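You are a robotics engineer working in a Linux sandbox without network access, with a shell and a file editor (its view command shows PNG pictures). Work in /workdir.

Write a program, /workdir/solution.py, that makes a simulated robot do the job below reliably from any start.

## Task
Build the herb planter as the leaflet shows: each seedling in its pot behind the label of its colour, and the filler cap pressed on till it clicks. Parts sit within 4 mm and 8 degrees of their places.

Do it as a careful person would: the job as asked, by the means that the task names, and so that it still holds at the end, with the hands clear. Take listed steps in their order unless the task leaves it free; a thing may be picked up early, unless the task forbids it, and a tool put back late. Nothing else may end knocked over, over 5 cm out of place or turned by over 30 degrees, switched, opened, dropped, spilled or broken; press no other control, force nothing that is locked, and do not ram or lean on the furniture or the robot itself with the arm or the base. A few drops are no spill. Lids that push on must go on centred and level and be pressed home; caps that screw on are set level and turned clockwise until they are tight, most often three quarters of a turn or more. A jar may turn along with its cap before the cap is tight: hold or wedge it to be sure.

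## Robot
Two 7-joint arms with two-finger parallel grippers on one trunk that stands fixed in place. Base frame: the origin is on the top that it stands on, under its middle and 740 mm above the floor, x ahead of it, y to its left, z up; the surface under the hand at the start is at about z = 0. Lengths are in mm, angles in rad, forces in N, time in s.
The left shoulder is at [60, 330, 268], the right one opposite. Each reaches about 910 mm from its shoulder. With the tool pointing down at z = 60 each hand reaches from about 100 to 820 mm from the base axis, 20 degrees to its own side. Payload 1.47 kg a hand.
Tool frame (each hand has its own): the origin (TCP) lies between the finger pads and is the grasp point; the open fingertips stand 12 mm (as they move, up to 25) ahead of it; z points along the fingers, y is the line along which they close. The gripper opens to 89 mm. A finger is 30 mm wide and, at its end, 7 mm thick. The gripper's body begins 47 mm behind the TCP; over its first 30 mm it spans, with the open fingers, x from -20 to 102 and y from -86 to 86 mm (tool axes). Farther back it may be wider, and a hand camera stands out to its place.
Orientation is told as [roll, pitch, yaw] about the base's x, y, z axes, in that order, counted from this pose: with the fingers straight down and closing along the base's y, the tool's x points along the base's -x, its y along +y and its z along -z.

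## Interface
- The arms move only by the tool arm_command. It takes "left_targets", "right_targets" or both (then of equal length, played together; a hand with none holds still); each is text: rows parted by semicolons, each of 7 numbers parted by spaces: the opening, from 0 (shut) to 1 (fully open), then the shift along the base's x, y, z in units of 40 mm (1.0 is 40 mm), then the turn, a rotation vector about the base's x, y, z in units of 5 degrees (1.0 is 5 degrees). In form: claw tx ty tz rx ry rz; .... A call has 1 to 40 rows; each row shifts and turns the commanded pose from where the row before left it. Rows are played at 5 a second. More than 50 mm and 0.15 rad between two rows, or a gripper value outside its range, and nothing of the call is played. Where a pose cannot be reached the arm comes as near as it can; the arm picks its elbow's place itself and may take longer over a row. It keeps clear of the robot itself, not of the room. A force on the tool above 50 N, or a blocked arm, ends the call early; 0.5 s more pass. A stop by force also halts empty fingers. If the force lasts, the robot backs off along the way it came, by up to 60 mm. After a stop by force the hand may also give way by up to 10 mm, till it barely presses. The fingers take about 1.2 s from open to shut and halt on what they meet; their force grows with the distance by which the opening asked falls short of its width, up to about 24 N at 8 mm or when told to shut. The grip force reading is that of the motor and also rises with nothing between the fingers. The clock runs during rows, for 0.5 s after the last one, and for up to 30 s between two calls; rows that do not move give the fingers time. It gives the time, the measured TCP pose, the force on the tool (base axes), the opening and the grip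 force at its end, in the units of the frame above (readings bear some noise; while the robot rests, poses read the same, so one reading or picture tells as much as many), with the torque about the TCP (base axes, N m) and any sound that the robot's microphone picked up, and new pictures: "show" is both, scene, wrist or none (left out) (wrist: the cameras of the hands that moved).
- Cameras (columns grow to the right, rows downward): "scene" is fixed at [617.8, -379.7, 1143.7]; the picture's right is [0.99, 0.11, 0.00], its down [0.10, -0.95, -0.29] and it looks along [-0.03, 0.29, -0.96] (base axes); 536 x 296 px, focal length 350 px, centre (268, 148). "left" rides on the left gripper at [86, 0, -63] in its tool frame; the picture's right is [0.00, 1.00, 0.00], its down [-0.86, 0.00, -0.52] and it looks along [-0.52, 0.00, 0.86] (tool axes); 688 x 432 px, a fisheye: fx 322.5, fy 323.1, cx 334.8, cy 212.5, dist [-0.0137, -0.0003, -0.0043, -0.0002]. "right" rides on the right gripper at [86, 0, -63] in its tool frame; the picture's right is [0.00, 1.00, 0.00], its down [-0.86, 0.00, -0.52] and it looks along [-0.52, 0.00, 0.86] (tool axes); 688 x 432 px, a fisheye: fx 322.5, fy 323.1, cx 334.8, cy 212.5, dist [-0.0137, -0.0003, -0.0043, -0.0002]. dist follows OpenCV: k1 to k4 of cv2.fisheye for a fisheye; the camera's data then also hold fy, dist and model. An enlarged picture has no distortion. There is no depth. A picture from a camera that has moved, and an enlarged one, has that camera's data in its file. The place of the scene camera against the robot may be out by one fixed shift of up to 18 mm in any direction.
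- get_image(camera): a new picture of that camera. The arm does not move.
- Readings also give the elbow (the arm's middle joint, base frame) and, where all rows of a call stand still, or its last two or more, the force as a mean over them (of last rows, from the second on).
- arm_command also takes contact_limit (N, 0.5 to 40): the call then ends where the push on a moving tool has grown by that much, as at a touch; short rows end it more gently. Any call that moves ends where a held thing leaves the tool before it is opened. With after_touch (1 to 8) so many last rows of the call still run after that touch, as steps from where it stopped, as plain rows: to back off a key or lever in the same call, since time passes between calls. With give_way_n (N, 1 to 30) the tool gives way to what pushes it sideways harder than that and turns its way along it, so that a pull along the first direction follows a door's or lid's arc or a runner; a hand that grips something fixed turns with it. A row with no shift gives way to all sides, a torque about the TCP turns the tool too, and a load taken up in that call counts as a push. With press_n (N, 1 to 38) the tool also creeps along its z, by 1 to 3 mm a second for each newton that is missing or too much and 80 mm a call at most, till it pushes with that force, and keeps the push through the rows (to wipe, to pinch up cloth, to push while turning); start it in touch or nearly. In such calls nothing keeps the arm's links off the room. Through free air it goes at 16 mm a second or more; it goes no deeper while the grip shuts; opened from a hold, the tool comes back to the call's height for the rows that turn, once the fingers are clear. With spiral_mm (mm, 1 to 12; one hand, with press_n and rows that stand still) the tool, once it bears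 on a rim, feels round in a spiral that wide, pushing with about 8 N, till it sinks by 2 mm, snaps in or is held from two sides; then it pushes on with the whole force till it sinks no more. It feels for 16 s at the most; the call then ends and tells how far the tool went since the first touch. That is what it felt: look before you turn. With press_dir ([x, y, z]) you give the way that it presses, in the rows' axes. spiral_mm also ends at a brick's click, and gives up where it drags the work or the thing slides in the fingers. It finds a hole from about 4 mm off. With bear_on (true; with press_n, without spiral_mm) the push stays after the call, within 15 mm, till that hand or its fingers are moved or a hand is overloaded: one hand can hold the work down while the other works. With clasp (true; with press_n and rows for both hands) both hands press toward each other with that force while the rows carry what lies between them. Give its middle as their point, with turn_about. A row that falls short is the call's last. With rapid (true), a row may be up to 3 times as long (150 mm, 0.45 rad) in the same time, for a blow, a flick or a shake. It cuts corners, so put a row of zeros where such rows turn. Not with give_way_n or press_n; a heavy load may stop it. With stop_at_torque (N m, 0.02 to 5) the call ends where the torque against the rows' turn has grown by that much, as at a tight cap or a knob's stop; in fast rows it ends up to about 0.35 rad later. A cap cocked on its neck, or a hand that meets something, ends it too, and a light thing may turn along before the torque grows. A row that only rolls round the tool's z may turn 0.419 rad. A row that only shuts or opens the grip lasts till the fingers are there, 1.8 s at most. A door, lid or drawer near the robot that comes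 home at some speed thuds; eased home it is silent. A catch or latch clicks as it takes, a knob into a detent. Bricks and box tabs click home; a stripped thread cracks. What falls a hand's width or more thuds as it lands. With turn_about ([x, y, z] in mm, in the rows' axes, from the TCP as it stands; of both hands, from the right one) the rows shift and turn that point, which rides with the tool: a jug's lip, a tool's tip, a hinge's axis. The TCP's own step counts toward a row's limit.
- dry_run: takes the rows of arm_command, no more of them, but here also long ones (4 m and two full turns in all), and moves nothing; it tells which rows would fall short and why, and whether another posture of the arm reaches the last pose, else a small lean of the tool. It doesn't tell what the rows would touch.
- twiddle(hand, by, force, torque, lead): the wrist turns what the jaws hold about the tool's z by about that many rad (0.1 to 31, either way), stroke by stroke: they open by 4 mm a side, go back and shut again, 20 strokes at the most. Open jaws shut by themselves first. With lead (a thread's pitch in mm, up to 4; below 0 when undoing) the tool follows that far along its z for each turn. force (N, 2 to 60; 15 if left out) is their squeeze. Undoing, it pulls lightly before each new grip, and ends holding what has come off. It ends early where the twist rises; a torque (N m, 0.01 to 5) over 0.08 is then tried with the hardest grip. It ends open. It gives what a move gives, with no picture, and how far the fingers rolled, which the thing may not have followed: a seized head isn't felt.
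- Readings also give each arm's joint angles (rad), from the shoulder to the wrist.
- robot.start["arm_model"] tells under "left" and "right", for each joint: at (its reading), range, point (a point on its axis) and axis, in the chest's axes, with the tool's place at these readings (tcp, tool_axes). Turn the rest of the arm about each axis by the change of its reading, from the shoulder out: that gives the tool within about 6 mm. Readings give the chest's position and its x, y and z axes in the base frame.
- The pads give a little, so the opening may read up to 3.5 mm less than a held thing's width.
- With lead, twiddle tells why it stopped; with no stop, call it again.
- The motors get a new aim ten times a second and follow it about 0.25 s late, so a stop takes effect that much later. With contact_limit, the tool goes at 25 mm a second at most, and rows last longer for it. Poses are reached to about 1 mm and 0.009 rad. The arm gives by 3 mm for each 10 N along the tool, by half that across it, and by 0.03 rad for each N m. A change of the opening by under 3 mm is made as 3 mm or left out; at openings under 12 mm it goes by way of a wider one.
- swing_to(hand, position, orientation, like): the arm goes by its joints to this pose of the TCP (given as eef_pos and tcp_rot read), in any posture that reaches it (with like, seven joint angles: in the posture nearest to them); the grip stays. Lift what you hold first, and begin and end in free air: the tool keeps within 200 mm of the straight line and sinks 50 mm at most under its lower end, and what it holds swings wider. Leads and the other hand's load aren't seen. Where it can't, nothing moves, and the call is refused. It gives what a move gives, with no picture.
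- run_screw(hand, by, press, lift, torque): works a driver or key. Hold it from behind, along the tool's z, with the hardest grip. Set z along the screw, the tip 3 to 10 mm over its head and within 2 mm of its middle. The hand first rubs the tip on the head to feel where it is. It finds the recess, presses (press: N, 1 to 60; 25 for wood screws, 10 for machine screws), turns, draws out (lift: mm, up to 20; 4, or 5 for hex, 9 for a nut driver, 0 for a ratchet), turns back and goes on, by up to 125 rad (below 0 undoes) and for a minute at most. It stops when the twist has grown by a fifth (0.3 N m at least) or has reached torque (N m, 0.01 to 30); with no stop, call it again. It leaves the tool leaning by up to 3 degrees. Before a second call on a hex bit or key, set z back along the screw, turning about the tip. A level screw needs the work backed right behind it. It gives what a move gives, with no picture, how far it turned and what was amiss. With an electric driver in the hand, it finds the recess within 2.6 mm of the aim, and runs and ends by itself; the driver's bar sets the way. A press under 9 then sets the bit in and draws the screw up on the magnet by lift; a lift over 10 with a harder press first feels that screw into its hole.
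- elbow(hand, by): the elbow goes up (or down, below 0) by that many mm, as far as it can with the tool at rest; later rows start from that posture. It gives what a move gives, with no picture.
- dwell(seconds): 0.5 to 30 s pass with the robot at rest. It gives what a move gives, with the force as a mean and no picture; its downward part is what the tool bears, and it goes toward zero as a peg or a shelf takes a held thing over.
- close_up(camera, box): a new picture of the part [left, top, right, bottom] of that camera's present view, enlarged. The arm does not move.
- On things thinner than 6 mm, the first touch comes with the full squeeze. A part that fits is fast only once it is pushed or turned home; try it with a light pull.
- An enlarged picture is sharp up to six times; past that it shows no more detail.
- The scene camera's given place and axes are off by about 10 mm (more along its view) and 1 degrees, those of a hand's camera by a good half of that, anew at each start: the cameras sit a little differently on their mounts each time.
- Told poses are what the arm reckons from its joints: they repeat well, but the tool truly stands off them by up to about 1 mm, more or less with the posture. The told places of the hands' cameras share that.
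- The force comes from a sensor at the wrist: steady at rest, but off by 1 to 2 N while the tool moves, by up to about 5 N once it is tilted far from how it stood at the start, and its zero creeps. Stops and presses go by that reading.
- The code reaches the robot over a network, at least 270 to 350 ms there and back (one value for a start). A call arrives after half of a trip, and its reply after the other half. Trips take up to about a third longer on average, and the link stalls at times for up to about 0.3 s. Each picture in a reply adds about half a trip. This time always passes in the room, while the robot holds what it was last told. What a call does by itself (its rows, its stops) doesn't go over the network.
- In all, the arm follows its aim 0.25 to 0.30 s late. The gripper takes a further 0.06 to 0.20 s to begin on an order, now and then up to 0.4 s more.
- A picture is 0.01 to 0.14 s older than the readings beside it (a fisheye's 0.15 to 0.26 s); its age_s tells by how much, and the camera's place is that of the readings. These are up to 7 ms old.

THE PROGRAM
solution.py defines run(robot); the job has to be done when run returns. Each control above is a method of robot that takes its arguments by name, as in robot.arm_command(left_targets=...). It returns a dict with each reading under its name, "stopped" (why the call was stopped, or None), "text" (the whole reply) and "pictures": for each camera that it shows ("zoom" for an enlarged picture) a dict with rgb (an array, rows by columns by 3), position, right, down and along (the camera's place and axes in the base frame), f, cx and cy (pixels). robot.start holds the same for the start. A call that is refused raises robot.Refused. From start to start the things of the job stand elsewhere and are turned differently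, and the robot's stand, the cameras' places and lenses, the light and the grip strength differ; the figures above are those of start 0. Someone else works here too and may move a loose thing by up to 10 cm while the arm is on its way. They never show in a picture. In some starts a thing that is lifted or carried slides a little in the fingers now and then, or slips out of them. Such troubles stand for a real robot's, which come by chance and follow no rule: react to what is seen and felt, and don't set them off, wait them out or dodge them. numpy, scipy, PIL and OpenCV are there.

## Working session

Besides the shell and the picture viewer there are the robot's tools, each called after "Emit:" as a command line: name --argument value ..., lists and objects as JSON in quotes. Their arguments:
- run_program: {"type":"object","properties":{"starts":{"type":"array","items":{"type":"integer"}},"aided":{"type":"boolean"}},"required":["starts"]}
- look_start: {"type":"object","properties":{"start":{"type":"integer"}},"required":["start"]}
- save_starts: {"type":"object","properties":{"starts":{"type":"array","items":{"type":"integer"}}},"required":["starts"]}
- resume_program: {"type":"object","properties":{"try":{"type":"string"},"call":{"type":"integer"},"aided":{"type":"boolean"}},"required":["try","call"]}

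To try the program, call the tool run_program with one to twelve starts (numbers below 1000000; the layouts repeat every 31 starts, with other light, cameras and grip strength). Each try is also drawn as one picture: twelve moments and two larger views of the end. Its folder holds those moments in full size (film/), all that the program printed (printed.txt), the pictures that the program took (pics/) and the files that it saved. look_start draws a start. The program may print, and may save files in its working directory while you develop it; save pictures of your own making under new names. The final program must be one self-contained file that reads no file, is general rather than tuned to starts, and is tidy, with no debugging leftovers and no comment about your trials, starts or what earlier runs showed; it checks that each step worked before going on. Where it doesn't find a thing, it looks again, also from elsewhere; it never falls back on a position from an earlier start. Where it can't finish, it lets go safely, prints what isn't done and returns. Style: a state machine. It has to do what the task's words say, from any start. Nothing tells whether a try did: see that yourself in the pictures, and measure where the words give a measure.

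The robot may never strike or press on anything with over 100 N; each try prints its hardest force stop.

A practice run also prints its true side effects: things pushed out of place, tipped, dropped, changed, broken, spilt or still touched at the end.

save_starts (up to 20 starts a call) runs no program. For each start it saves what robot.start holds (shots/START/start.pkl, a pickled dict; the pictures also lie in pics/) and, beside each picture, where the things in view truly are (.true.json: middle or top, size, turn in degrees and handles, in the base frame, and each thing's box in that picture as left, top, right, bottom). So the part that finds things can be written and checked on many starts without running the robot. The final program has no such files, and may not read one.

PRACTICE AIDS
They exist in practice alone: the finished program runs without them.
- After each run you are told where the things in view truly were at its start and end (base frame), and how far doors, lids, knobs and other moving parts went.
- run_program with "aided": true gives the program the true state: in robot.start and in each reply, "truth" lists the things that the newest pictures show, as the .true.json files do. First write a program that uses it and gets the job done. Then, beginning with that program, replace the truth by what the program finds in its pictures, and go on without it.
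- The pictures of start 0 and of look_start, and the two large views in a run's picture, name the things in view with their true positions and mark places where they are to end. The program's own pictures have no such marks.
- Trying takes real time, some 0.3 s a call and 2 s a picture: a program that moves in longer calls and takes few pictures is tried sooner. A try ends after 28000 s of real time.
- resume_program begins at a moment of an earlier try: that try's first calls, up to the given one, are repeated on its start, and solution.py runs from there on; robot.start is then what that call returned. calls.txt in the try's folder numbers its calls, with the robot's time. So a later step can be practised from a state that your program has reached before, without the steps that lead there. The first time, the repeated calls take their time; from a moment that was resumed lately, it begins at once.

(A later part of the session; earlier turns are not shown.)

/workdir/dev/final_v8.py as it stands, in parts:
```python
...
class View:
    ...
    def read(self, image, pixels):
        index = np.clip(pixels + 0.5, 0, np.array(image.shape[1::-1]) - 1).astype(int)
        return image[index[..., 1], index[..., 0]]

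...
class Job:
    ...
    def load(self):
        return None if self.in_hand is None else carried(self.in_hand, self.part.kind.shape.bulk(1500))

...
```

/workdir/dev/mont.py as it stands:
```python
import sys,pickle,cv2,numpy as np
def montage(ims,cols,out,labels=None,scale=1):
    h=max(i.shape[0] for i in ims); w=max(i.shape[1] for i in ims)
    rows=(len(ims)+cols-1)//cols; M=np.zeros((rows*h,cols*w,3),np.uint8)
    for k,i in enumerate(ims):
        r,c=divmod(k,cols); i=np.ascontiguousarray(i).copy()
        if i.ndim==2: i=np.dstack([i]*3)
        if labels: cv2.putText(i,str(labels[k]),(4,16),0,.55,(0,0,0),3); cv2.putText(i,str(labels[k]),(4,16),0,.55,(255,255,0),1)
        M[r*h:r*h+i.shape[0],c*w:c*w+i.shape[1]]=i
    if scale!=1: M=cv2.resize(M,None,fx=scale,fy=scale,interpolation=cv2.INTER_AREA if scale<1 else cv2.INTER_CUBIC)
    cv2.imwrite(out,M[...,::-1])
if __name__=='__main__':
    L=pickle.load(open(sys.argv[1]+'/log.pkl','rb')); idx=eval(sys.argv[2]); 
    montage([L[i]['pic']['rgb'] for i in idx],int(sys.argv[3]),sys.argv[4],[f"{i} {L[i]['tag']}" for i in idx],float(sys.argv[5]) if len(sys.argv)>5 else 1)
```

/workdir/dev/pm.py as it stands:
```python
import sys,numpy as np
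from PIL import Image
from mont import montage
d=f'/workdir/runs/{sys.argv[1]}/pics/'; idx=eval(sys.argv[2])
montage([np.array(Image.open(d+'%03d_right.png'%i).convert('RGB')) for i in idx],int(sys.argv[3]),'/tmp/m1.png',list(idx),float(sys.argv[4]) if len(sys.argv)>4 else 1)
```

View /tmp/m1.png

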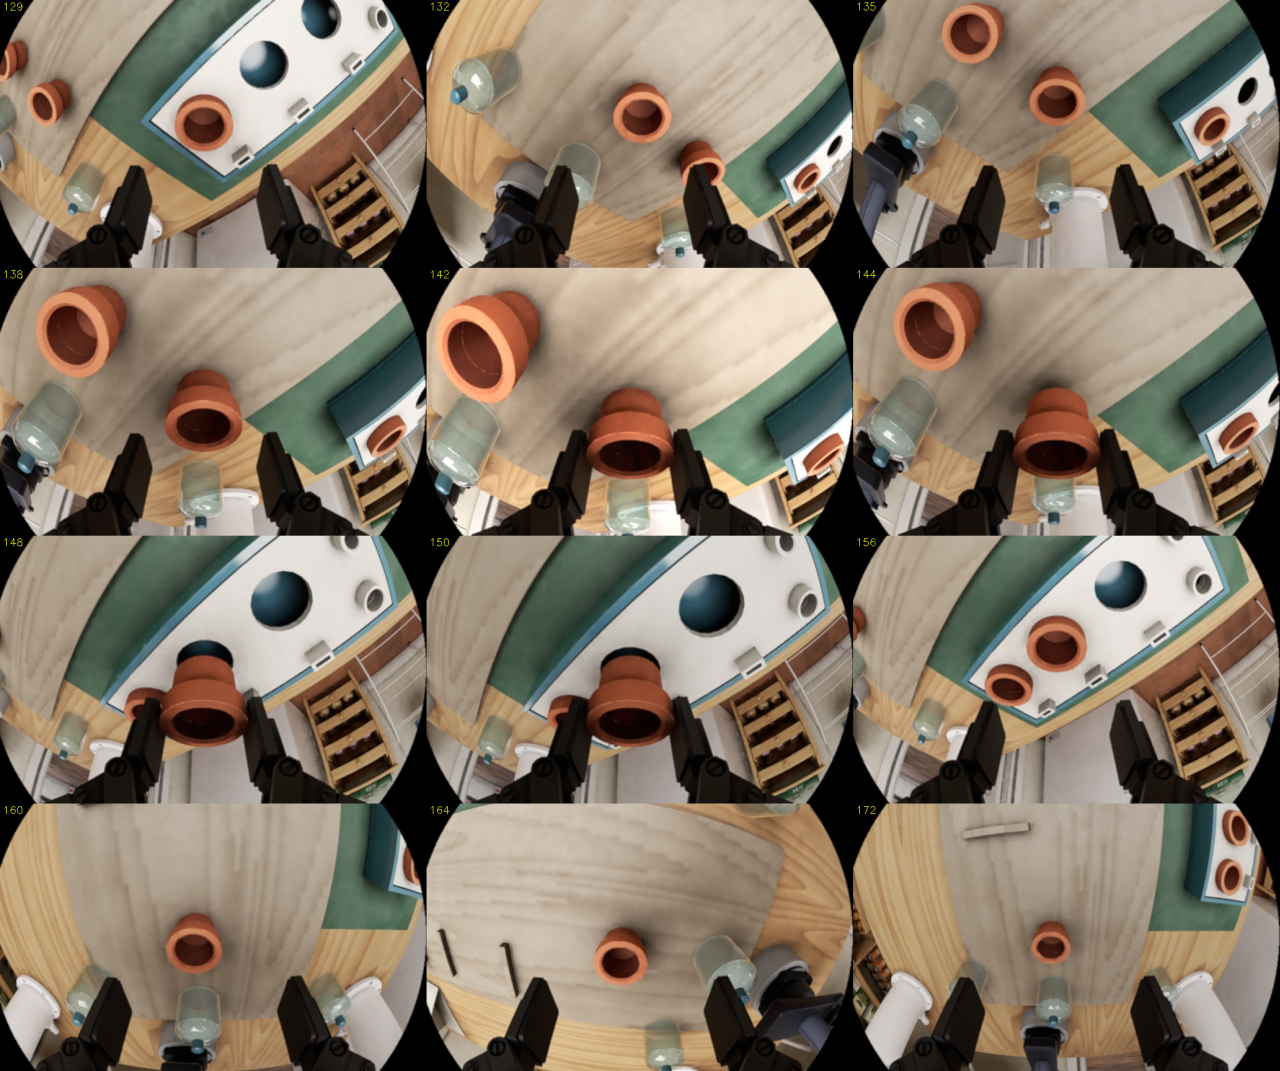

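```bash
cd /workdir; cat > solution.py <<'E'
def run(robot):
    r = robot.start
    print(r.get('clock'), r.get('right_eef_pos'), r.get('right_contact_force'), r.get('stopped'), r.get('heard'))
E
awk '{d=$2-p; p=$2; printf "%s%s:%.1f ", $1, ($4=="get_image"?"I":($4=="dry_run"?"D":"")), d}' runs/043_start73/calls.txt
```

```text
1:4.2 2:1.2 3:4.2 4:1.2 5D:0.3 6:2.7 7:1.7 8I:0.2 9D:0.5 10:4.1 11:1.3 12I:0.2 13D:0.5 14:5.3 15I:0.3 16D:0.5 17:3.7 18I:0.3 19D:0.4 20:4.1 21:1.5 22I:0.3 23D:0.4 24:3.7 25I:0.3 26D:2.5 27:3.6 28:1.5 29I:0.3 30D:0.5 31:4.3 32I:0.2 33D:0.5 34:6.3 35I:0.3 36D:0.5 37:6.2 38I:0.3 39D:0.5 40:4.1 41I:0.3 42D:25.3 43:4.5 44:1.2 45I:0.3 46:2.3 47I:0.3 48:2.1 49:3.3 50:1.8 51I:0.3 52:2.3 53I:0.3 54:4.5 55:2.0 56I:0.3 57:1.7 58I:0.2 59:1.7 60:1.8 61:2.5 62:2.0 63I:0.3 64D:0.8 65:4.3 66I:0.3 67:2.3 68I:0.2 69:2.0 70:2.5 71:2.0 72I:0.3 73:1.9 74I:0.3 75:4.3 76:1.2 77I:0.3 78:2.0 79I:0.3 80:1.8 81:2.6 82:1.1 83:2.1 84I:0.2 85D:1.6 86:4.5 87I:0.3 88:2.4 89I:0.3 90:2.1 91:1.8 92:1.9 93I:0.3 94:1.7 95I:0.3 96:4.4 97I:0.3 98:1.8 99I:0.3 100:1.8 101:4.1 102:1.7 103:2.0 104I:0.3 105D:1.3 106:3.5 107I:0.3 108D:1.4 109:2.5 110I:0.3 111:2.5 112I:0.3 113:2.0 114:1.9 115:1.8 116I:0.3 117:1.8 118I:0.2 119:3.7 120:1.6 121I:0.3 122:1.8 123I:0.2 124:1.8 125:4.1 126:1.6 127:2.1 128I:0.3 129D:4.9 130:4.1 131:1.3 132I:0.3 133D:0.4 134:4.4 135I:0.2 136:2.9 137:4.3 138:1.2 139D:0.3 140:3.5 141:1.7 142I:0.3 143D:0.5 144:4.3 145I:0.3 146D:0.5 147:6.3 148I:0.3 149D:2.2 150:3.3 151:1.4 152I:0.3 153:2.4 154I:0.3 155:2.1 156:1.8 157:1.8 158I:0.3 159:1.8 160I:0.3 161:4.4 162:1.6 163I:0.3 164:1.8 165I:0.3 166:1.8 167:4.1 168:1.6 169:2.1 170I:0.3 171:2.0 172D:0.4 173:5.5 174I:0.3 175D:0.5 176:6.3 177I:0.3 178D:1.5 179:4.5 180:1.4 181I:0.3 182:2.2 183I:0.3 184:2.0 185:2.8 186:1.7 187I:0.3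 188:1.7 189I:0.3 190:4.6 191I:0.3 192:1.8 193I:0.3 194:1.7 195:5.0 196:1.6 197:2.0 198I:0.4 199D:1.0 200:3.9 201I:0.3 202:2.2 203I:0.3 204:2.0 205:2.8 206:2.0 207I:0.3 208:1.8 209I:0.3 210:3.8 211I:0.3 212:1.8 213I:0.3 214:1.8 215:5.1 216:1.6 217:2.1 218I:0.3 219D:0.9 220:4.5 221I:0.3 222:2.3 223I:0.3 224:1.9 225:2.9 226:2.0 227I:0.3 228:1.8 229I:0.2 230:4.7 231I:0.2 232:1.8 233I:0.3 234:1.8 235:4.9 236:1.7 237:2.0 238I:0.3 239:2.3 240D:0.3 241:4.3 242I:0.3 243D:0.5 244:6.3 245I:0.3 246D:2.4 247:5.1 248:1.3 249I:0.3 250:2.3 251I:0.3 252:2.1 253:2.0 254:2.1 255I:0.2 256:1.8 257I:0.3 258:4.4 259I:0.3 260:2.6 261I:0.3 262:1.8 263:3.0 264:2.1 265:2.0 266I:0.3 267D:1.5 268:4.7 269:1.3 270I:0.3 271:2.2 272I:0.3 273:2.1 274:2.1 275:1.8 276I:0.3 277:1.8 278I:0.2 279:5.3 280:1.8 281I:0.3 282:2.4 283I:0.2 284:1.9 285:3.0 286:1.7 287:2.0 288I:0.3 289D:1.0 290:3.7 291:1.3 292I:0.3 293:2.2 294I:0.3 295:2.1 296:2.0 297:1.9 298I:0.3 299:1.9 300I:0.3 301:4.6 302:2.7 303I:0.3 304:2.8 305I:0.3 306:1.7 307:3.3 308:1.7 309:2.0 310I:0.3 311D:0.9 312:4.1 313:1.4 314I:0.3 315:2.2 316I:0.3 317:1.9 318:2.1 319:1.8 320I:0.3 321:2.0 322I:0.3 323:4.8 324:2.8 325I:0.3 326:1.8 327I:0.3 328:1.8 329:3.1 330:1.6 331:2.1 332I:0.3 333D:0.8 334:5.3 335:1.3 336I:0.2 337:2.3 338I:0.3 339:1.9 340:2.1 341:2.4 342I:0.3 343:2.0 344I:0.3 345:5.4 346:3.0 347I:0.3 348:1.8 349I:0.3 350:1.7 351:3.5 352:1.6 353:2.1 354I:0.2 355D:0.9 356:8.7 357I:0.3 358:2.2 359I:0.3 360:1.9 361:2.0 362:2.4 363I:0.3 364:2.0 365I:0.3 366:4.6 367:3.0 368I:0.3 369:1.8 370I:0.3 371:1.7 372:2.2 373:1.6 374:2.0 375:1.6 376:3.0 377:2.1 378:2.0 379I:0.3 380D:0.9 381:7.1 382I:0.2 383:2.3 384I:0.3 385:1.9 386:2.2 387:1.9 388I:0.3 389:1.9 390I:0.3 391:4.6 392I:0.3 393:1.8 394I:0.3 395:1.7 396:5.7 397:2.0 398:2.1 399I:0.3 400D:0.8 401:3.9 402:1.2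 403I:0.3 404:2.5 405I:0.3 406:1.9 407:1.8 408:1.7 409I:0.2 410:1.8 411I:0.3 412:4.2 413:2.0 414I:0.3 415:1.7 416I:0.3 417:1.8 418:2.4 419:1.6 420:3.0 421:1.6 422:2.0 423I:0.3 424:2.5 425:4.5 426:2.2 427:1.9 428:1.9 429:1.8 430:1.9 431:2.2 432:2.4 433D:0.4 434:4.3 435I:0.3 436D:0.5 437:6.3 438I:0.2 439:2.6 
```

Emit:
resume_program --try "043_start71" --call 414

```text
start 71: the program ran to its end; ended at 775 s after 0 calls; force stops 1, the hardest at 50 N; side effects: hp cap is still touched; picture: runs/046_start71/film.png
truly, at the start (base frame, mm): glazed trough middle [392.0, -203.0, 33.0], turned -113.0 degrees; planter deck middle [430.0, 41.0, 32.0], turned 0.0 degrees; clay herb pot middle [225.0, 71.0, 30.0], turned 0.0 degrees; sweet basil seedling middle [620.0, -24.0, 44.0], turned 0.0 degrees; sweet basil label middle [692.0, -119.0, 31.0], turned 0.0 degrees; herb cloche middle [140.0, 74.0, 50.0], turned -75.0 degrees; clay herb pot middle [225.0, -24.0, 30.0], turned 0.0 degrees; red perilla seedling middle [620.0, -119.0, 44.0], turned 0.0 degrees; red perilla label middle [692.0, 71.0, 31.0], turned 0.0 degrees; herb cloche middle [115.0, -24.0, 50.0], turned 0.0 degrees; clay herb pot middle [225.0, -119.0, 30.0], turned 0.0 degrees; golden marjoram seedling middle [623.0, 90.0, 44.0], turned -171.0 degrees; golden marjoram label middle [692.0, -24.0, 31.0], turned 0.0 degrees; herb cloche middle [99.0, -207.0, 40.0], turned 154.0 degrees; water gauge middle [765.0, 26.0, 48.0], turned 0.0 degrees; filler cap middle [765.0, -74.0, 20.0], turned 0.0 degrees
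truly, at the end (base frame, mm): glazed trough middle [430.0, -280.0, 25.0], turned 180.0 degrees; planter deck middle [430.0, -280.0, 52.0], turned 0.0 degrees; clay herb pot middle [336.0, -266.0, 42.0], turned 0.0 degrees; sweet basil seedling middle [336.0, -267.0, 60.0], turned -1.0 degrees; sweet basil label middle [335.0, -318.0, 69.0], turned 0.0 degrees; herb cloche middle [336.0, -267.0, 88.0], turned -75.0 degrees; clay herb pot middle [406.0, -266.0, 42.0], turned -1.0 degrees; red perilla seedling middle [406.0, -267.0, 60.0], turned -2.0 degrees; red perilla label middle [405.0, -318.0, 69.0], turned 0.0 degrees; herb cloche middle [406.0, -267.0, 88.0], turned 0.0 degrees; clay herb pot middle [476.0, -267.0, 42.0], turned 0.0 degrees; golden marjoram seedling middle [475.0, -267.0, 60.0], turned -172.0 degrees; golden marjoram label middle [476.0, -318.0, 69.0], turned -1.0 degrees; herb cloche middle [477.0, -267.0, 88.0], turned 153.0 degrees; water gauge middle [535.0, -255.0, 58.0], turned 0.0 degrees; filler cap middle [534.0, -303.0, 62.0], turned -45.0 degrees
774.4 [534.3, -302.0, 95.4] [-0.7, 1.2, 2.2] stopped in row 3 (right hand): the force on the tool passed its limit at 50 N (the readings are from after the stop); the commanded pose is now the measured one snap
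```

Emit:
resume_program --try "043_start73" --call 194

```text
start 73: the program ran to its end; ended at 362 s after 0 calls; force stops 1, the hardest at 50 N; side effects: hp herb0 is still touched; picture: runs/047_start73/film.png
truly, at the start (base frame, mm): glazed trough middle [430.0, -96.0, 35.0], turned 0.0 degrees; planter deck middle [430.0, 41.0, 32.0], turned 0.0 degrees; clay herb pot middle [225.0, 71.0, 30.0], turned 0.0 degrees; sweet basil seedling middle [620.0, -24.0, 44.0], turned 0.0 degrees; sweet basil label middle [692.0, -119.0, 31.0], turned 0.0 degrees; herb cloche middle [147.0, 118.0, 50.0], turned -30.0 degrees; clay herb pot middle [225.0, -24.0, 30.0], turned 0.0 degrees; red perilla seedling middle [620.0, -119.0, 44.0], turned 0.0 degrees; red perilla label middle [692.0, 71.0, 31.0], turned 0.0 degrees; herb cloche middle [115.0, -24.0, 50.0], turned 0.0 degrees; clay herb pot middle [225.0, -119.0, 30.0], turned 0.0 degrees; golden marjoram seedling middle [620.0, 71.0, 44.0], turned 0.0 degrees; golden marjoram label middle [692.0, -24.0, 31.0], turned 0.0 degrees; herb cloche middle [118.0, -216.0, 40.0], turned -52.0 degrees; water gauge middle [765.0, 26.0, 48.0], turned 0.0 degrees; filler cap middle [765.0, -74.0, 20.0], turned 0.0 degrees
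truly, at the end (base frame, mm): glazed trough middle [430.0, -277.0, 25.0], turned 0.0 degrees; planter deck middle [431.0, -277.0, 52.0], turned 0.0 degrees; clay herb pot middle [336.0, -263.0, 42.0], turned 0.0 degrees; sweet basil seedling middle [337.0, -263.0, 102.0], turned 0.0 degrees; sweet basil label middle [692.0, -119.0, 31.0], turned 0.0 degrees; herb cloche middle [147.0, 118.0, 50.0], turned -30.0 degrees; clay herb pot middle [476.0, -263.0, 42.0], turned 0.0 degrees; red perilla seedling middle [620.0, -119.0, 44.0], turned 0.0 degrees; red perilla label middle [692.0, 71.0, 31.0], turned 0.0 degrees; herb cloche middle [115.0, -24.0, 50.0], turned 0.0 degrees; clay herb pot middle [406.0, -263.0, 42.0], turned 0.0 degrees; golden marjoram seedling middle [620.0, 71.0, 44.0], turned 0.0 degrees; golden marjoram label middle [692.0, -24.0, 31.0], turned 0.0 degrees; herb cloche middle [118.0, -216.0, 40.0], turned -52.0 degrees; water gauge middle [765.0, 26.0, 48.0], turned 0.0 degrees; filler cap middle [765.0, -74.0, 20.0], turned 0.0 degrees
361.6 [335.8, -262.7, 124.9] [0.0, 0.2, 0.0] None None
```

```bash
cd /workdir; cp solution.py dev/probe.py; cp dev/final_v8.py solution.py
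```

```text
(no output)
```

```bash
cd /workdir; cp dev/probe.py solution.py
```

```text
(no output)
```

Emit:
resume_program --try "043_start73" --call 82

```text
start 73: the program ran to its end; ended at 167 s after 0 calls; force stops 1, the hardest at 50 N; side effects: none; picture: runs/048_start73/film.png
truly, at the start (base frame, mm): glazed trough middle [430.0, -96.0, 35.0], turned 0.0 degrees; planter deck middle [430.0, 41.0, 32.0], turned 0.0 degrees; clay herb pot middle [225.0, 71.0, 30.0], turned 0.0 degrees; sweet basil seedling middle [620.0, -24.0, 44.0], turned 0.0 degrees; sweet basil label middle [692.0, -119.0, 31.0], turned 0.0 degrees; herb cloche middle [147.0, 118.0, 50.0], turned -30.0 degrees; clay herb pot middle [225.0, -24.0, 30.0], turned 0.0 degrees; red perilla seedling middle [620.0, -119.0, 44.0], turned 0.0 degrees; red perilla label middle [692.0, 71.0, 31.0], turned 0.0 degrees; herb cloche middle [115.0, -24.0, 50.0], turned 0.0 degrees; clay herb pot middle [225.0, -119.0, 30.0], turned 0.0 degrees; golden marjoram seedling middle [620.0, 71.0, 44.0], turned 0.0 degrees; golden marjoram label middle [692.0, -24.0, 31.0], turned 0.0 degrees; herb cloche middle [118.0, -216.0, 40.0], turned -52.0 degrees; water gauge middle [765.0, 26.0, 48.0], turned 0.0 degrees; filler cap middle [765.0, -74.0, 20.0], turned 0.0 degrees
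truly, at the end (base frame, mm): glazed trough middle [430.0, -277.0, 25.0], turned 0.0 degrees; planter deck middle [431.0, -277.0, 52.0], turned 0.0 degrees; clay herb pot middle [225.0, 71.0, 30.0], turned 0.0 degrees; sweet basil seedling middle [620.0, -24.0, 44.0], turned 0.0 degrees; sweet basil label middle [692.0, -119.0, 31.0], turned 0.0 degrees; herb cloche middle [147.0, 118.0, 50.0], turned -30.0 degrees; clay herb pot middle [225.0, -24.0, 30.0], turned 0.0 degrees; red perilla seedling middle [620.0, -119.0, 44.0], turned 0.0 degrees; red perilla label middle [692.0, 71.0, 31.0], turned 0.0 degrees; herb cloche middle [115.0, -24.0, 50.0], turned 0.0 degrees; clay herb pot middle [225.0, -119.0, 30.0], turned 0.0 degrees; golden marjoram seedling middle [620.0, 71.0, 44.0], turned 0.0 degrees; golden marjoram label middle [692.0, -24.0, 31.0], turned 0.0 degrees; herb cloche middle [118.0, -216.0, 40.0], turned -52.0 degrees; water gauge middle [765.0, 26.0, 48.0], turned 0.0 degrees; filler cap middle [765.0, -74.0, 20.0], turned 0.0 degrees
166.5 [440.8, -263.4, 61.3] [0.0, -0.2, 0.2] stopped in row 1 (right hand): the force on the tool passed its limit at 50 N (the readings are from after the stop); the commanded pose is now the measured one None
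```

Emit:
resume_program --try "043_start73" --call 81

```text
start 73: the program ran to its end; ended at 166 s after 0 calls; force stops 0; side effects: hp deck is still touched; picture: runs/049_start73/film.png
truly, at the start (base frame, mm): glazed trough middle [430.0, -96.0, 35.0], turned 0.0 degrees; planter deck middle [430.0, 41.0, 32.0], turned 0.0 degrees; clay herb pot middle [225.0, 71.0, 30.0], turned 0.0 degrees; sweet basil seedling middle [620.0, -24.0, 44.0], turned 0.0 degrees; sweet basil label middle [692.0, -119.0, 31.0], turned 0.0 degrees; herb cloche middle [147.0, 118.0, 50.0], turned -30.0 degrees; clay herb pot middle [225.0, -24.0, 30.0], turned 0.0 degrees; red perilla seedling middle [620.0, -119.0, 44.0], turned 0.0 degrees; red perilla label middle [692.0, 71.0, 31.0], turned 0.0 degrees; herb cloche middle [115.0, -24.0, 50.0], turned 0.0 degrees; clay herb pot middle [225.0, -119.0, 30.0], turned 0.0 degrees; golden marjoram seedling middle [620.0, 71.0, 44.0], turned 0.0 degrees; golden marjoram label middle [692.0, -24.0, 31.0], turned 0.0 degrees; herb cloche middle [118.0, -216.0, 40.0], turned -52.0 degrees; water gauge middle [765.0, 26.0, 48.0], turned 0.0 degrees; filler cap middle [765.0, -74.0, 20.0], turned 0.0 degrees
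truly, at the end (base frame, mm): glazed trough middle [430.0, -277.0, 25.0], turned 0.0 degrees; planter deck middle [431.0, -277.0, 52.0], turned 0.0 degrees; clay herb pot middle [225.0, 71.0, 30.0], turned 0.0 degrees; sweet basil seedling middle [620.0, -24.0, 44.0], turned 0.0 degrees; sweet basil label middle [692.0, -119.0, 31.0], turned 0.0 degrees; herb cloche middle [147.0, 118.0, 50.0], turned -30.0 degrees; clay herb pot middle [225.0, -24.0, 30.0], turned 0.0 degrees; red perilla seedling middle [620.0, -119.0, 44.0], turned 0.0 degrees; red perilla label middle [692.0, 71.0, 31.0], turned 0.0 degrees; herb cloche middle [115.0, -24.0, 50.0], turned 0.0 degrees; clay herb pot middle [225.0, -119.0, 30.0], turned 0.0 degrees; golden marjoram seedling middle [620.0, 71.0, 44.0], turned 0.0 degrees; golden marjoram label middle [692.0, -24.0, 31.0], turned 0.0 degrees; herb cloche middle [118.0, -216.0, 40.0], turned -52.0 degrees; water gauge middle [765.0, 26.0, 48.0], turned 0.0 degrees; filler cap middle [765.0, -74.0, 20.0], turned 0.0 degrees
165.4 [440.8, -262.4, 61.2] [-1.2, -0.4, 0.9] stopped in row 8 (right hand): the force on the tool changed by as much as was asked; the commanded pose now lies on the row's line, as far along as the tool got None
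```

```bash
cd /workdir; cp dev/final_v8.py solution.py; cd dev; python3 - <<'E'
import pickle,glob,re
for f in sorted(glob.glob('/workdir/runs/039*/log.pkl')):
    st,L=pickle.load(open(f,'rb')); tr=open(f[:-7]+'trace.txt').read()
    n=[int(x) for x in re.findall(r'\[ *(\d+) .*> release',tr)][1]
    print(f[14:25])
    for i in range(n-1,n+2):
        r=L[i][2]; print('  ',i+1,r['clock'],r['right_eef_pos'],r['right_contact_force'],r['right_gripper_width'],r['right_grip_force'],(r['stopped'] or '')[:60])
E
```

```text
039_start55
   84 182.8 [440.0, -256.1, 61.2] [0.0, 0.3, 0.0] 27.5 20.8 stopped in row 8 (right hand): the force on the tool changed
   85 184.4 [439.7, -256.2, 61.1] [0.2, -0.2, 0.4] 48.0 0.2 
   86 186.5 [439.5, -256.6, 131.6] [-0.1, -0.2, 0.2] 48.0 0.0 
039_start56
   83 179.2 [444.9, -264.8, 61.1] [0.1, 0.0, 0.1] 27.5 20.8 stopped in row 8 (right hand): the force on the tool changed
   84 181.7 [444.9, -264.9, 61.1] [0.3, 0.3, 0.4] 48.1 0.1 
   85 183.8 [444.8, -264.8, 131.4] [0.0, -0.2, 0.0] 48.1 0.1 
039_start60
   87 180.2 [435.6, -265.4, 63.5] [-0.3, -0.1, -1.7] 27.6 22.1 stopped in row 7 (right hand): the force on the tool changed
   88 181.8 [435.8, -265.3, 63.9] [0.0, 0.0, -0.3] 48.0 0.0 
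   89 183.9 [435.8, -265.3, 134.2] [-0.4, -0.1, 0.0] 48.0 0.1 
039_start64
   83 177.9 [435.6, -274.8, 61.6] [0.1, 0.4, -0.7] 27.6 22.2 stopped in row 8 (right hand): the force on the tool changed
   84 179.6 [435.5, -274.8, 61.6] [-0.2, 0.8, -0.3] 47.9 0.1 
   85 181.6 [435.3, -274.2, 132.1] [-0.2, 0.4, 0.1] 47.9 0.0 
039_start65
   83 169.1 [443.7, -266.8, 62.6] [-0.1, 0.0, 1.0] 27.6 21.9 stopped in row 7 (right hand): the force on the tool changed
   84 170.8 [443.7, -266.8, 62.6] [0.5, 0.1, -0.4] 48.0 0.0 
   85 172.8 [443.9, -266.2, 133.3] [0.6, 0.1, -0.4] 48.0 0.1 
039_start66
   82 171.1 [434.3, -264.1, 61.4] [-0.4, -0.4, -0.5] 27.6 22.2 stopped in row 8 (right hand): the force on the tool changed
   83 172.8 [434.3, -264.0, 61.3] [0.1, -0.1, 0.2] 48.0 0.0 
   84 174.8 [433.8, -264.8, 131.2] [0.2, 0.3, -0.1] 48.0 0.0 
```

```bash
cd /workdir/dev; python3 - <<'E'
import json,glob,os
import numpy as np
for f in sorted(glob.glob('/workdir/runs/043_start75/pics/*_right.json'))[44:82]:
    p=json.load(open(f)); print(os.path.basename(f)[:3], np.round(p['position']).astype(int).tolist(), end='; ')
E
awk 'NR>150 && NR<280{d=$2-p; printf "%s%s:%.1f ", $1, ($4=="get_image"?"I":($4=="dry_run"?"D":"")), d} {p=$2}' ../runs/043_start75/calls.txt
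```

```text
166 [545, -197, 162]; 169 [546, -199, 153]; 174 [546, -198, 193]; 179 [450, -398, 293]; 182 [451, -163, 294]; 187 [702, -1, 227]; 189 [702, 0, 176]; 193 [703, -2, 132]; 195 [702, -2, 158]; 198 [418, -243, 198]; 200 [419, -244, 190]; 205 [418, -244, 219]; 209 [694, -162, 227]; 211 [694, -161, 177]; 219 [705, -119, 225]; 222 [705, -119, 177]; 226 [706, -119, 133]; 228 [706, -119, 158]; 230 [492, -268, 199]; 232 [492, -267, 189]; 238 [492, -267, 219]; 241 [690, 72, 244]; 243 [691, 71, 193]; 248 [691, 71, 148]; 250 [691, 70, 175]; 252 [547, -266, 214]; 254 [547, -266, 206]; 260 [547, -267, 236]; 264 [450, -399, 295]; 267 [450, -165, 295]; 269 [450, -165, 294]; 274 [454, -266, 257]; 277 [352, -367, 267]; 282 [450, -398, 295]; 285 [450, -164, 295]; 287 [450, -164, 294]; 291 [452, -266, 238]; 294 [353, -367, 247]; 151I:0.3 152D:1.6 153:4.3 154:1.5 155I:0.3 156:2.3 157I:0.3 158:2.0 159:2.9 160:1.6 161I:0.4 162:1.8 163I:0.3 164:4.6 165I:0.4 166:1.8 167I:0.3 168:1.9 169:4.9 170:1.7 171:2.0 172I:0.4 173D:1.0 174:3.9 175I:0.4 176:2.3 177I:0.3 178:2.0 179:2.9 180:2.3 181:1.6 182:1.9 183D:0.6 184:2.8 185I:0.3 186:2.3 187I:0.3 188:2.1 189:2.8 190:1.7 191I:0.3 192:1.9 193I:0.3 194:3.8 195I:0.4 196:1.8 197I:0.3 198:1.8 199:5.2 200:1.7 201:2.1 202I:0.3 203D:1.0 204:4.5 205I:0.3 206:2.4 207I:0.3 208:2.0 209:2.9 210:1.7 211I:0.3 212:1.8 213I:0.4 214:4.6 215I:0.4 216:1.8 217I:0.3 218:1.9 219:5.2 220:1.7 221:2.1 222I:0.3 223:2.6 224D:0.4 225:4.3 226I:0.3 227D:0.6 228:6.3 229I:0.4 230:2.1 231I:0.3 232D:0.9 233:4.3 234:1.3 235I:0.3 236D:0.9 237:4.3 238I:0.3 239:8.5 240D:0.4 241:2.5 242I:0.3 243D:0.6 244:6.4 245I:0.3 246:2.2 247I:0.3 248D:0.9 249:4.4 250:1.3 251I:0.3 252D:0.9 253:4.3 254I:0.3 255D:2.0 256:7.1 257I:0.4 258:2.2 259I:0.3 260:1.9 261:2.3 262:1.9 263I:0.3 264:2.4 265I:0.3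 266:3.1 267:2.5 268I:0.3 269:2.5 270I:0.3 271:1.8 272:4.2 273:1.7 274:2.0 275I:0.4 276:2.3 277D:0.4 278:7.7 279I:0.3 
```

```bash
cd /workdir/dev; python3 - <<'E'
import glob,os
n=[int(os.path.basename(f)[:3]) for f in sorted(glob.glob('/workdir/runs/043_start75/pics/*_right.json'))]
print([i for i in n if 255<i<345])
E
python3 pm.py 043_start75 "[205,238,254,260,264,267,269,274,277,282,285,291]" 3 0.62
```

```text
[260, 264, 267, 269, 274, 277, 282, 285, 287, 291, 294, 298, 300, 304, 306, 309, 312, 317, 321, 325, 328, 331, 334, 338, 341, 343]
```

View /tmp/m1.png

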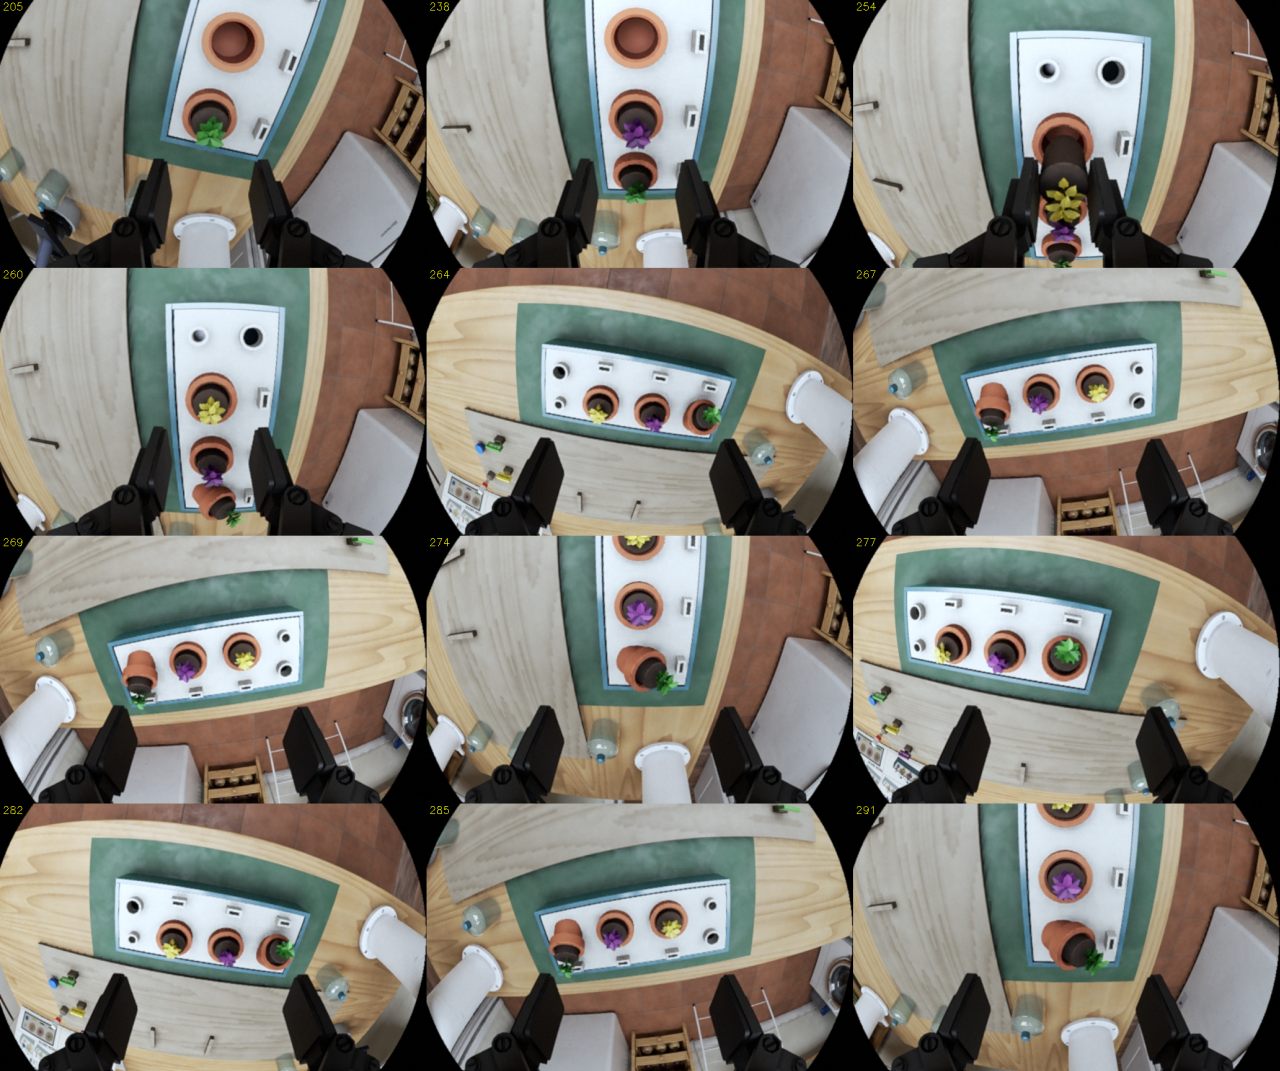

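```bash
cd /workdir; ls; cmp solution.py dev/final_v8.py && echo same; grep -n "overshoot" dev/src/*.py
```

```text
dev
pics
runs
shots
solution.py
start0
tools_truth.py
same
dev/src/35_parts.py:200:    overshoot: float = 2.5   # how far the hand goes on once the part should rest
dev/src/35_parts.py:210:    pots = [Step(kinds['pot'], deck, shift(x, POT_ROW, -20), 26, overshoot=0) for _, x in herbs]
dev/src/35_parts.py:218:    return [Step(trough, None, np.eye(4), 0, overshoot=6), Step(deck, trough, shift(z=LEDGE), RIM - LEDGE),
dev/src/70_job.py:542:        lowest, limit = seated[2, 3] + (early or -self.step.overshoot), 7 if self.step.carrier else 12
```

```bash
cd /workdir/dev; cat src/35_parts.py
```

```text
# ---------------------------------------------------------------------------------------------------- the parts

HERBS = {'green': -95, 'purple': -25, 'yellow': 45}  # the leaflet's order, with each herb's place along the deck
POT_ROW, LABEL_ROW = 14, -37
FILLER, GAUGE_HOLE = (104, -22), (104, 26)
LEDGE, RIM, DECK_TOP = 42.0, 48.6, 6.0
LEANS = (0, 10, -10, 20, -20, 30, -30, 45, -45)
SIDE_LEANS = (45, -45, 60, -60, 90, -90, 115, -115, 135, -135)


def trough_shape():
    shape = Shape(272, 112, RIM).block('teal', 272, 112, 0, RIM)
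    shape.block('air', 260, 100, LEDGE, RIM, edges=('bottom', 'top'))
    shape.block('air', 250, 90, 4, LEDGE, edges=('top',))
    return shape.block('plain', 250, 90, 0, 4, edges=())


def deck_shape():
    shape = Shape(258, 98, 20).block('white', 258, 98, 0, DECK_TOP)
    for x in HERBS.values():
        shape.turned('air', [(21, 0), (21, DECK_TOP)], x, POT_ROW)
        shape.block('plain', 19, 10, DECK_TOP, 20, x, LABEL_ROW, edges=('top',))
        shape.block('air', 13, 4, 0, 20, x, LABEL_ROW, edges=('top',))
    for place, outer, inner in ((FILLER, 11.7, 8.8), (GAUGE_HOLE, 8.6, 5.5)):
        shape.turned('plain', [(outer, DECK_TOP), (outer, 18.4)], *place)
        shape.turned('air', [(inner, 0), (inner, 17.4), (inner + 1, 18.4)], *place, rounded=(0, 2))
    return shape


def seated_deck_shape():
    """The deck with the trough's rim round it, which shows even where the deck's own outline glares."""
    return deck_shape().block('air', 272, 112, RIM - LEDGE, RIM - LEDGE, edges=('top',))


def pot_shape():
    shape = Shape(49, 49, 40).turned('clay', [(18, 0), (20, 2), (20, 26), (24.5, 26), (24.5, 40)], rounded=(0, 2))
    return shape.turned('air', [(17, 4), (17, 38), (19, 40)], rounded=(0,))


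def seedling_shape(colour):
    shape = Shape(32, 32, 68).turned('soil', [(13.5, 0), (16, 12), (16, 44.5), (14.5, 46)], rounded=(1, 3))
    return shape.turned(colour, [(3, 50), (10, 55), (11, 61), (7, 67)], edged=False)


def cloche_shape():
    shape = Shape(56, 56, 80).turned('glass', [(28, 0), (28, 52), (22, 61), (7, 66)], rounded=(2, 3))
    return shape.turned('teal', [(7, 66), (7, 78), (5, 80)], rounded=(2,))


def label_shape(colour):
    shape = Shape(38, 6, 42).block('plain', 12, 3, 0.7, 24.7, edges=('bottom', 'upright'))
    return shape.block(colour, 37.8, 5.6, 24.7, 42)


def gauge_shape():
    shape = Shape(15, 15, 76).turned('plain', [(5, 0.5), (5, 40)], rounded=(1,))
    shape.turned('pale', [(7.5, 40), (7.5, 75)])
    return shape.turned('red', [(7.5, 42), (7.5, 54)])


def cap_shape():
    shape = Shape(26, 26, 19).turned('blue', [(6.8, 0), (8.3, 1.5), (8.3, 8)], rounded=(1, 2))
    return shape.turned('blue', [(13, 8), (13, 16.5), (10.5, 19)], rounded=(2,))


@dataclass
class Grip:
    """A way to hold a part: the tool's pose in the part's frame, the part's width there, and the jaws' openings."""
    pose: np.ndarray
    width: float
    wide: float
    shut: float
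    slack: float  # how far short of this pose the fingers still hold
    cost: float


def grips(width, floor, slack, waists=(), depth=12.0, place=np.eye(4), leans=LEANS, play=16.0, squeeze=None, cost=0.0):
    """Grips across this width, leaning about the line along which the fingers close.

    From above, the fingers come down to the part's height floor. A part that lies on its side they hold at one of
    the heights waists, reaching past its axis by depth. Without a squeeze they are told to shut.
    """
    tips = []
    for lean in leans:
        sin = np.sin(np.radians(lean))
        tips.append((lean, 10 * sin, floor + 14 * abs(sin), slack, cost))
    for waist, lean in product(waists, SIDE_LEANS):
        sin, cos = np.sin(np.radians(lean)), np.cos(np.radians(lean))
        x, z = np.sign(sin) * (depth - 14 * abs(cos)), waist - 11 * abs(sin) * np.sign(round(cos, 3))
        tips.append((lean, x, z, max(2.5, depth - 4), cost + 1))
    return [Grip(place @ tool_pose((x, 0, z), 0, lean) @ shift(z=-fingertip(width)), width, width + play,
                 width - squeeze if squeeze else 0.0, *others) for lean, x, z, *others in tips]


@dataclass
class Rest:
    """A way in which a part may stand or lie, how far a guess at it may be off, and how unlikely it is."""
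    pose: np.ndarray
    spread: tuple
    doubt: float
    bias: float = 0.0  # how much nearer to its foot its patch of colour is centred than when it stands


def rests(shape, tipped, yaws=(0,), sway=0.7, doubt=0.0, bias=0.0):
    centred = tipped @ shift(z=-shape.size[2] / 2)
    pose = shift(z=-carried(centred, shape.bulk(3000))[:, 2].min()) @ centred
    off = 3 + 0.025 * shape.size[0]
    turn = np.ptp(yaws) / len(yaws) / 2 + 0.01
    return [Rest(spin(z=yaw) @ pose, (off, off, 5, sway, sway, turn), doubt, bias) for yaw in yaws]


@dataclass(eq=False)
class Kind:
    """A sort of part. mark is the colour by which it is found; turns are the yaws that leave it looking the same."""
    name: str
    shape: Shape
    mark: str
    turns: range
    grips: list
    rests: list
    count: int = 1
    stands: bool = True      # whether it stays upright on a bare top
    twin: np.ndarray = None  # how it is turned over where it looks much the same from above either way up

    @cached_property
    def slants(self):
        """All the ways in which it may lean on something."""
        rolls = range(0, 180, 30) if len(self.turns) == 2 else (0,)
        return [Rest(spin(z=yaw) @ spin(y=tilt) @ spin(z=roll), (4, 4, 4, 7, 7, 7), 0.06)
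                for tilt in range(0, 181, 20)
                for yaw in np.linspace(0, 360, 1 + int(18 * np.sin(np.radians(tilt))), endpoint=False)
                for roll in rolls]

    @cached_property
    def lying(self):
        """Some of the ways in which it may lie on its side."""
        poses = [rest.pose for rest in self.rests if 45 < tilt_of(rest.pose) < 100]
        return poses[::len(poses) // 25 + 1]

    def settled(self, pose):
        """The pose nearest to this one in which the part rests on the table, with its middle over the same spot."""
        ups = [((pose @ spin(z=turn))[:3, :3] @ row[:3], row[3])
               for row in np.unique([rest.pose[2] for rest in self.rests], axis=0) for turn in self.turns]
        up, height = max(ups, key=lambda pair: pair[0][2])
        turned = frame(axes=Rotation.align_vectors([(0, 0, 1)], [up])[0].as_matrix() @ pose[:3, :3])
        return shift(*(carried(pose - turned, self.shape.middle))[0, :2], height) @ turned

    def nearest_turn(self, pose, other):
        """Of the poses that look the same as this one, that which is turned least from the other."""
        return min((pose @ spin(z=turn) for turn in self.turns), key=lambda turned: norm(turn_between(turned, other)))


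def catalogue():
    half, full, flip = range(0, 180, 15), range(0, 360, 15), range(0, 360, 180)

    def round_kind(name, shape, mark, holds, tipped, **others):
        poses = rests(shape, spin()) + rests(shape, spin(), sway=8, doubt=0.03)
        for tip in tipped:
            poses += rests(shape, spin(y=tip), full[::2] if tip < 180 else (0,), sway=2, doubt=0.05)
        return Kind(name, shape, mark, full, holds, poses, **others)

    def on_head(height):
        return shift(z=height) @ spin(y=180)

    trough, deck = trough_shape(), deck_shape()
    wall, web = shift(y=-50.5), shift((HERBS['purple'] + HERBS['yellow']) / 2, POT_ROW)
    by_wall = [grip for yaw in flip for grip in grips(11, 8, 8, place=wall @ spin(z=yaw), leans=(0,), play=25)]
    by_web = [grip for yaw in (90, 270) for grip in grips(28, -5, 7, place=web @ spin(z=yaw), leans=(0,), play=30)]
    by_knob_or_glass = grips(14, 66, 4, play=20) + grips(56, 32, 8, (36, 14), cost=1.0)
    by_rim = grips(49, 28.5, 4, (33,)) + grips(49, 3, 3, place=on_head(40), leans=(-60,))
    by_disc = grips(26, 9.3, 3, (13,), 9) + grips(26, 2.5, 3, place=shift(-2) @ on_head(19), leans=(-60,))
    kinds = [Kind('trough', trough, 'teal', flip, by_wall, rests(trough, spin(), half, sway=2.5)),
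             Kind('deck', deck, 'white', range(1), by_web, []),
             round_kind('pot', pot_shape(), 'clay', by_rim, (80, 180), count=3),
             round_kind('cloche', cloche_shape(), 'teal', by_knob_or_glass, (90, 106, 134), count=3),
             round_kind('gauge', gauge_shape(), 'red', grips(15, 54, 8, (60,), 6, play=20), (90,), stands=False),
             round_kind('cap', cap_shape(), 'blue', by_disc, (54, 90, 180), twin=on_head(27))]
    gently = grips(32, 34, 5, (32, 18), squeeze=3.0)
    by_sides = grips(38, 27, 6, (33, 43), 2, place=spin(z=90))
    by_faces = grips(5.6, 29, 4, (33,), -4, play=14, cost=2.0)
    lying = shift(z=21.3) @ spin(x=90)
    by_ends = [grip for yaw in flip for grip in grips(41.3, -2, 1.2, place=lying @ spin(z=yaw), cost=1.0)]
    for colour in HERBS:
        seedling, label = seedling_shape(colour), label_shape(colour)
        poses = rests(label, spin(), half) + rests(label, spin(x=90), full, sway=2, doubt=0.05, bias=7)
        kinds += [round_kind(colour + ' seedling', seedling, colour, gently, (90,)),
                  Kind(colour + ' label', label, colour, flip, by_sides + by_faces + by_ends, poses, stands=False)]
    return {kind.name: kind for kind in kinds}


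@dataclass(eq=False)
class Step:
    """One part of the leaflet: its seat in the frame of what carries it, and how deep that lies under its mouth."""
    kind: Kind
    carrier: Kind
    seat: np.ndarray
    depth: float
    under: 'Step' = None     # the step whose part this one covers
    overshoot: float = 2.5   # how far the hand goes on once the part should rest
    proud: float = 0.0       # how far above its seat the part stays till it is pressed home
    part: 'Part' = None
    tries: int = 0
    inspected: bool = False
    failed: tuple = ()       # poses of the hand in which a grip came to nothing


def leaflet(kinds):
    trough, deck, herbs = kinds['trough'], kinds['deck'], HERBS.items()
    pots = [Step(kinds['pot'], deck, shift(x, POT_ROW, -20), 26, overshoot=0) for _, x in herbs]
    seedlings = [Step(kinds[colour + ' seedling'], deck, shift(x, POT_ROW, -16), 36, under=pot)
                 for (colour, x), pot in zip(herbs, pots)]
    cloches = [Step(kinds['cloche'], deck, shift(x, POT_ROW, DECK_TOP), 14, under=seedling)
               for (_, x), seedling in zip(herbs, seedlings)]
    labels = [Step(kinds[colour + ' label'], deck, shift(x, LABEL_ROW, DECK_TOP), 14) for colour, x in herbs]
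    gauge = Step(kinds['gauge'], deck, shift(*GAUGE_HOLE, -21.7), 40)
    cap = Step(kinds['cap'], deck, shift(*FILLER, 10.4), 9, proud=2)
    return [Step(trough, None, np.eye(4), 0, overshoot=6), Step(deck, trough, shift(z=LEDGE), RIM - LEDGE),
            *pots, *seedlings, *cloches, *labels, gauge, cap]
```

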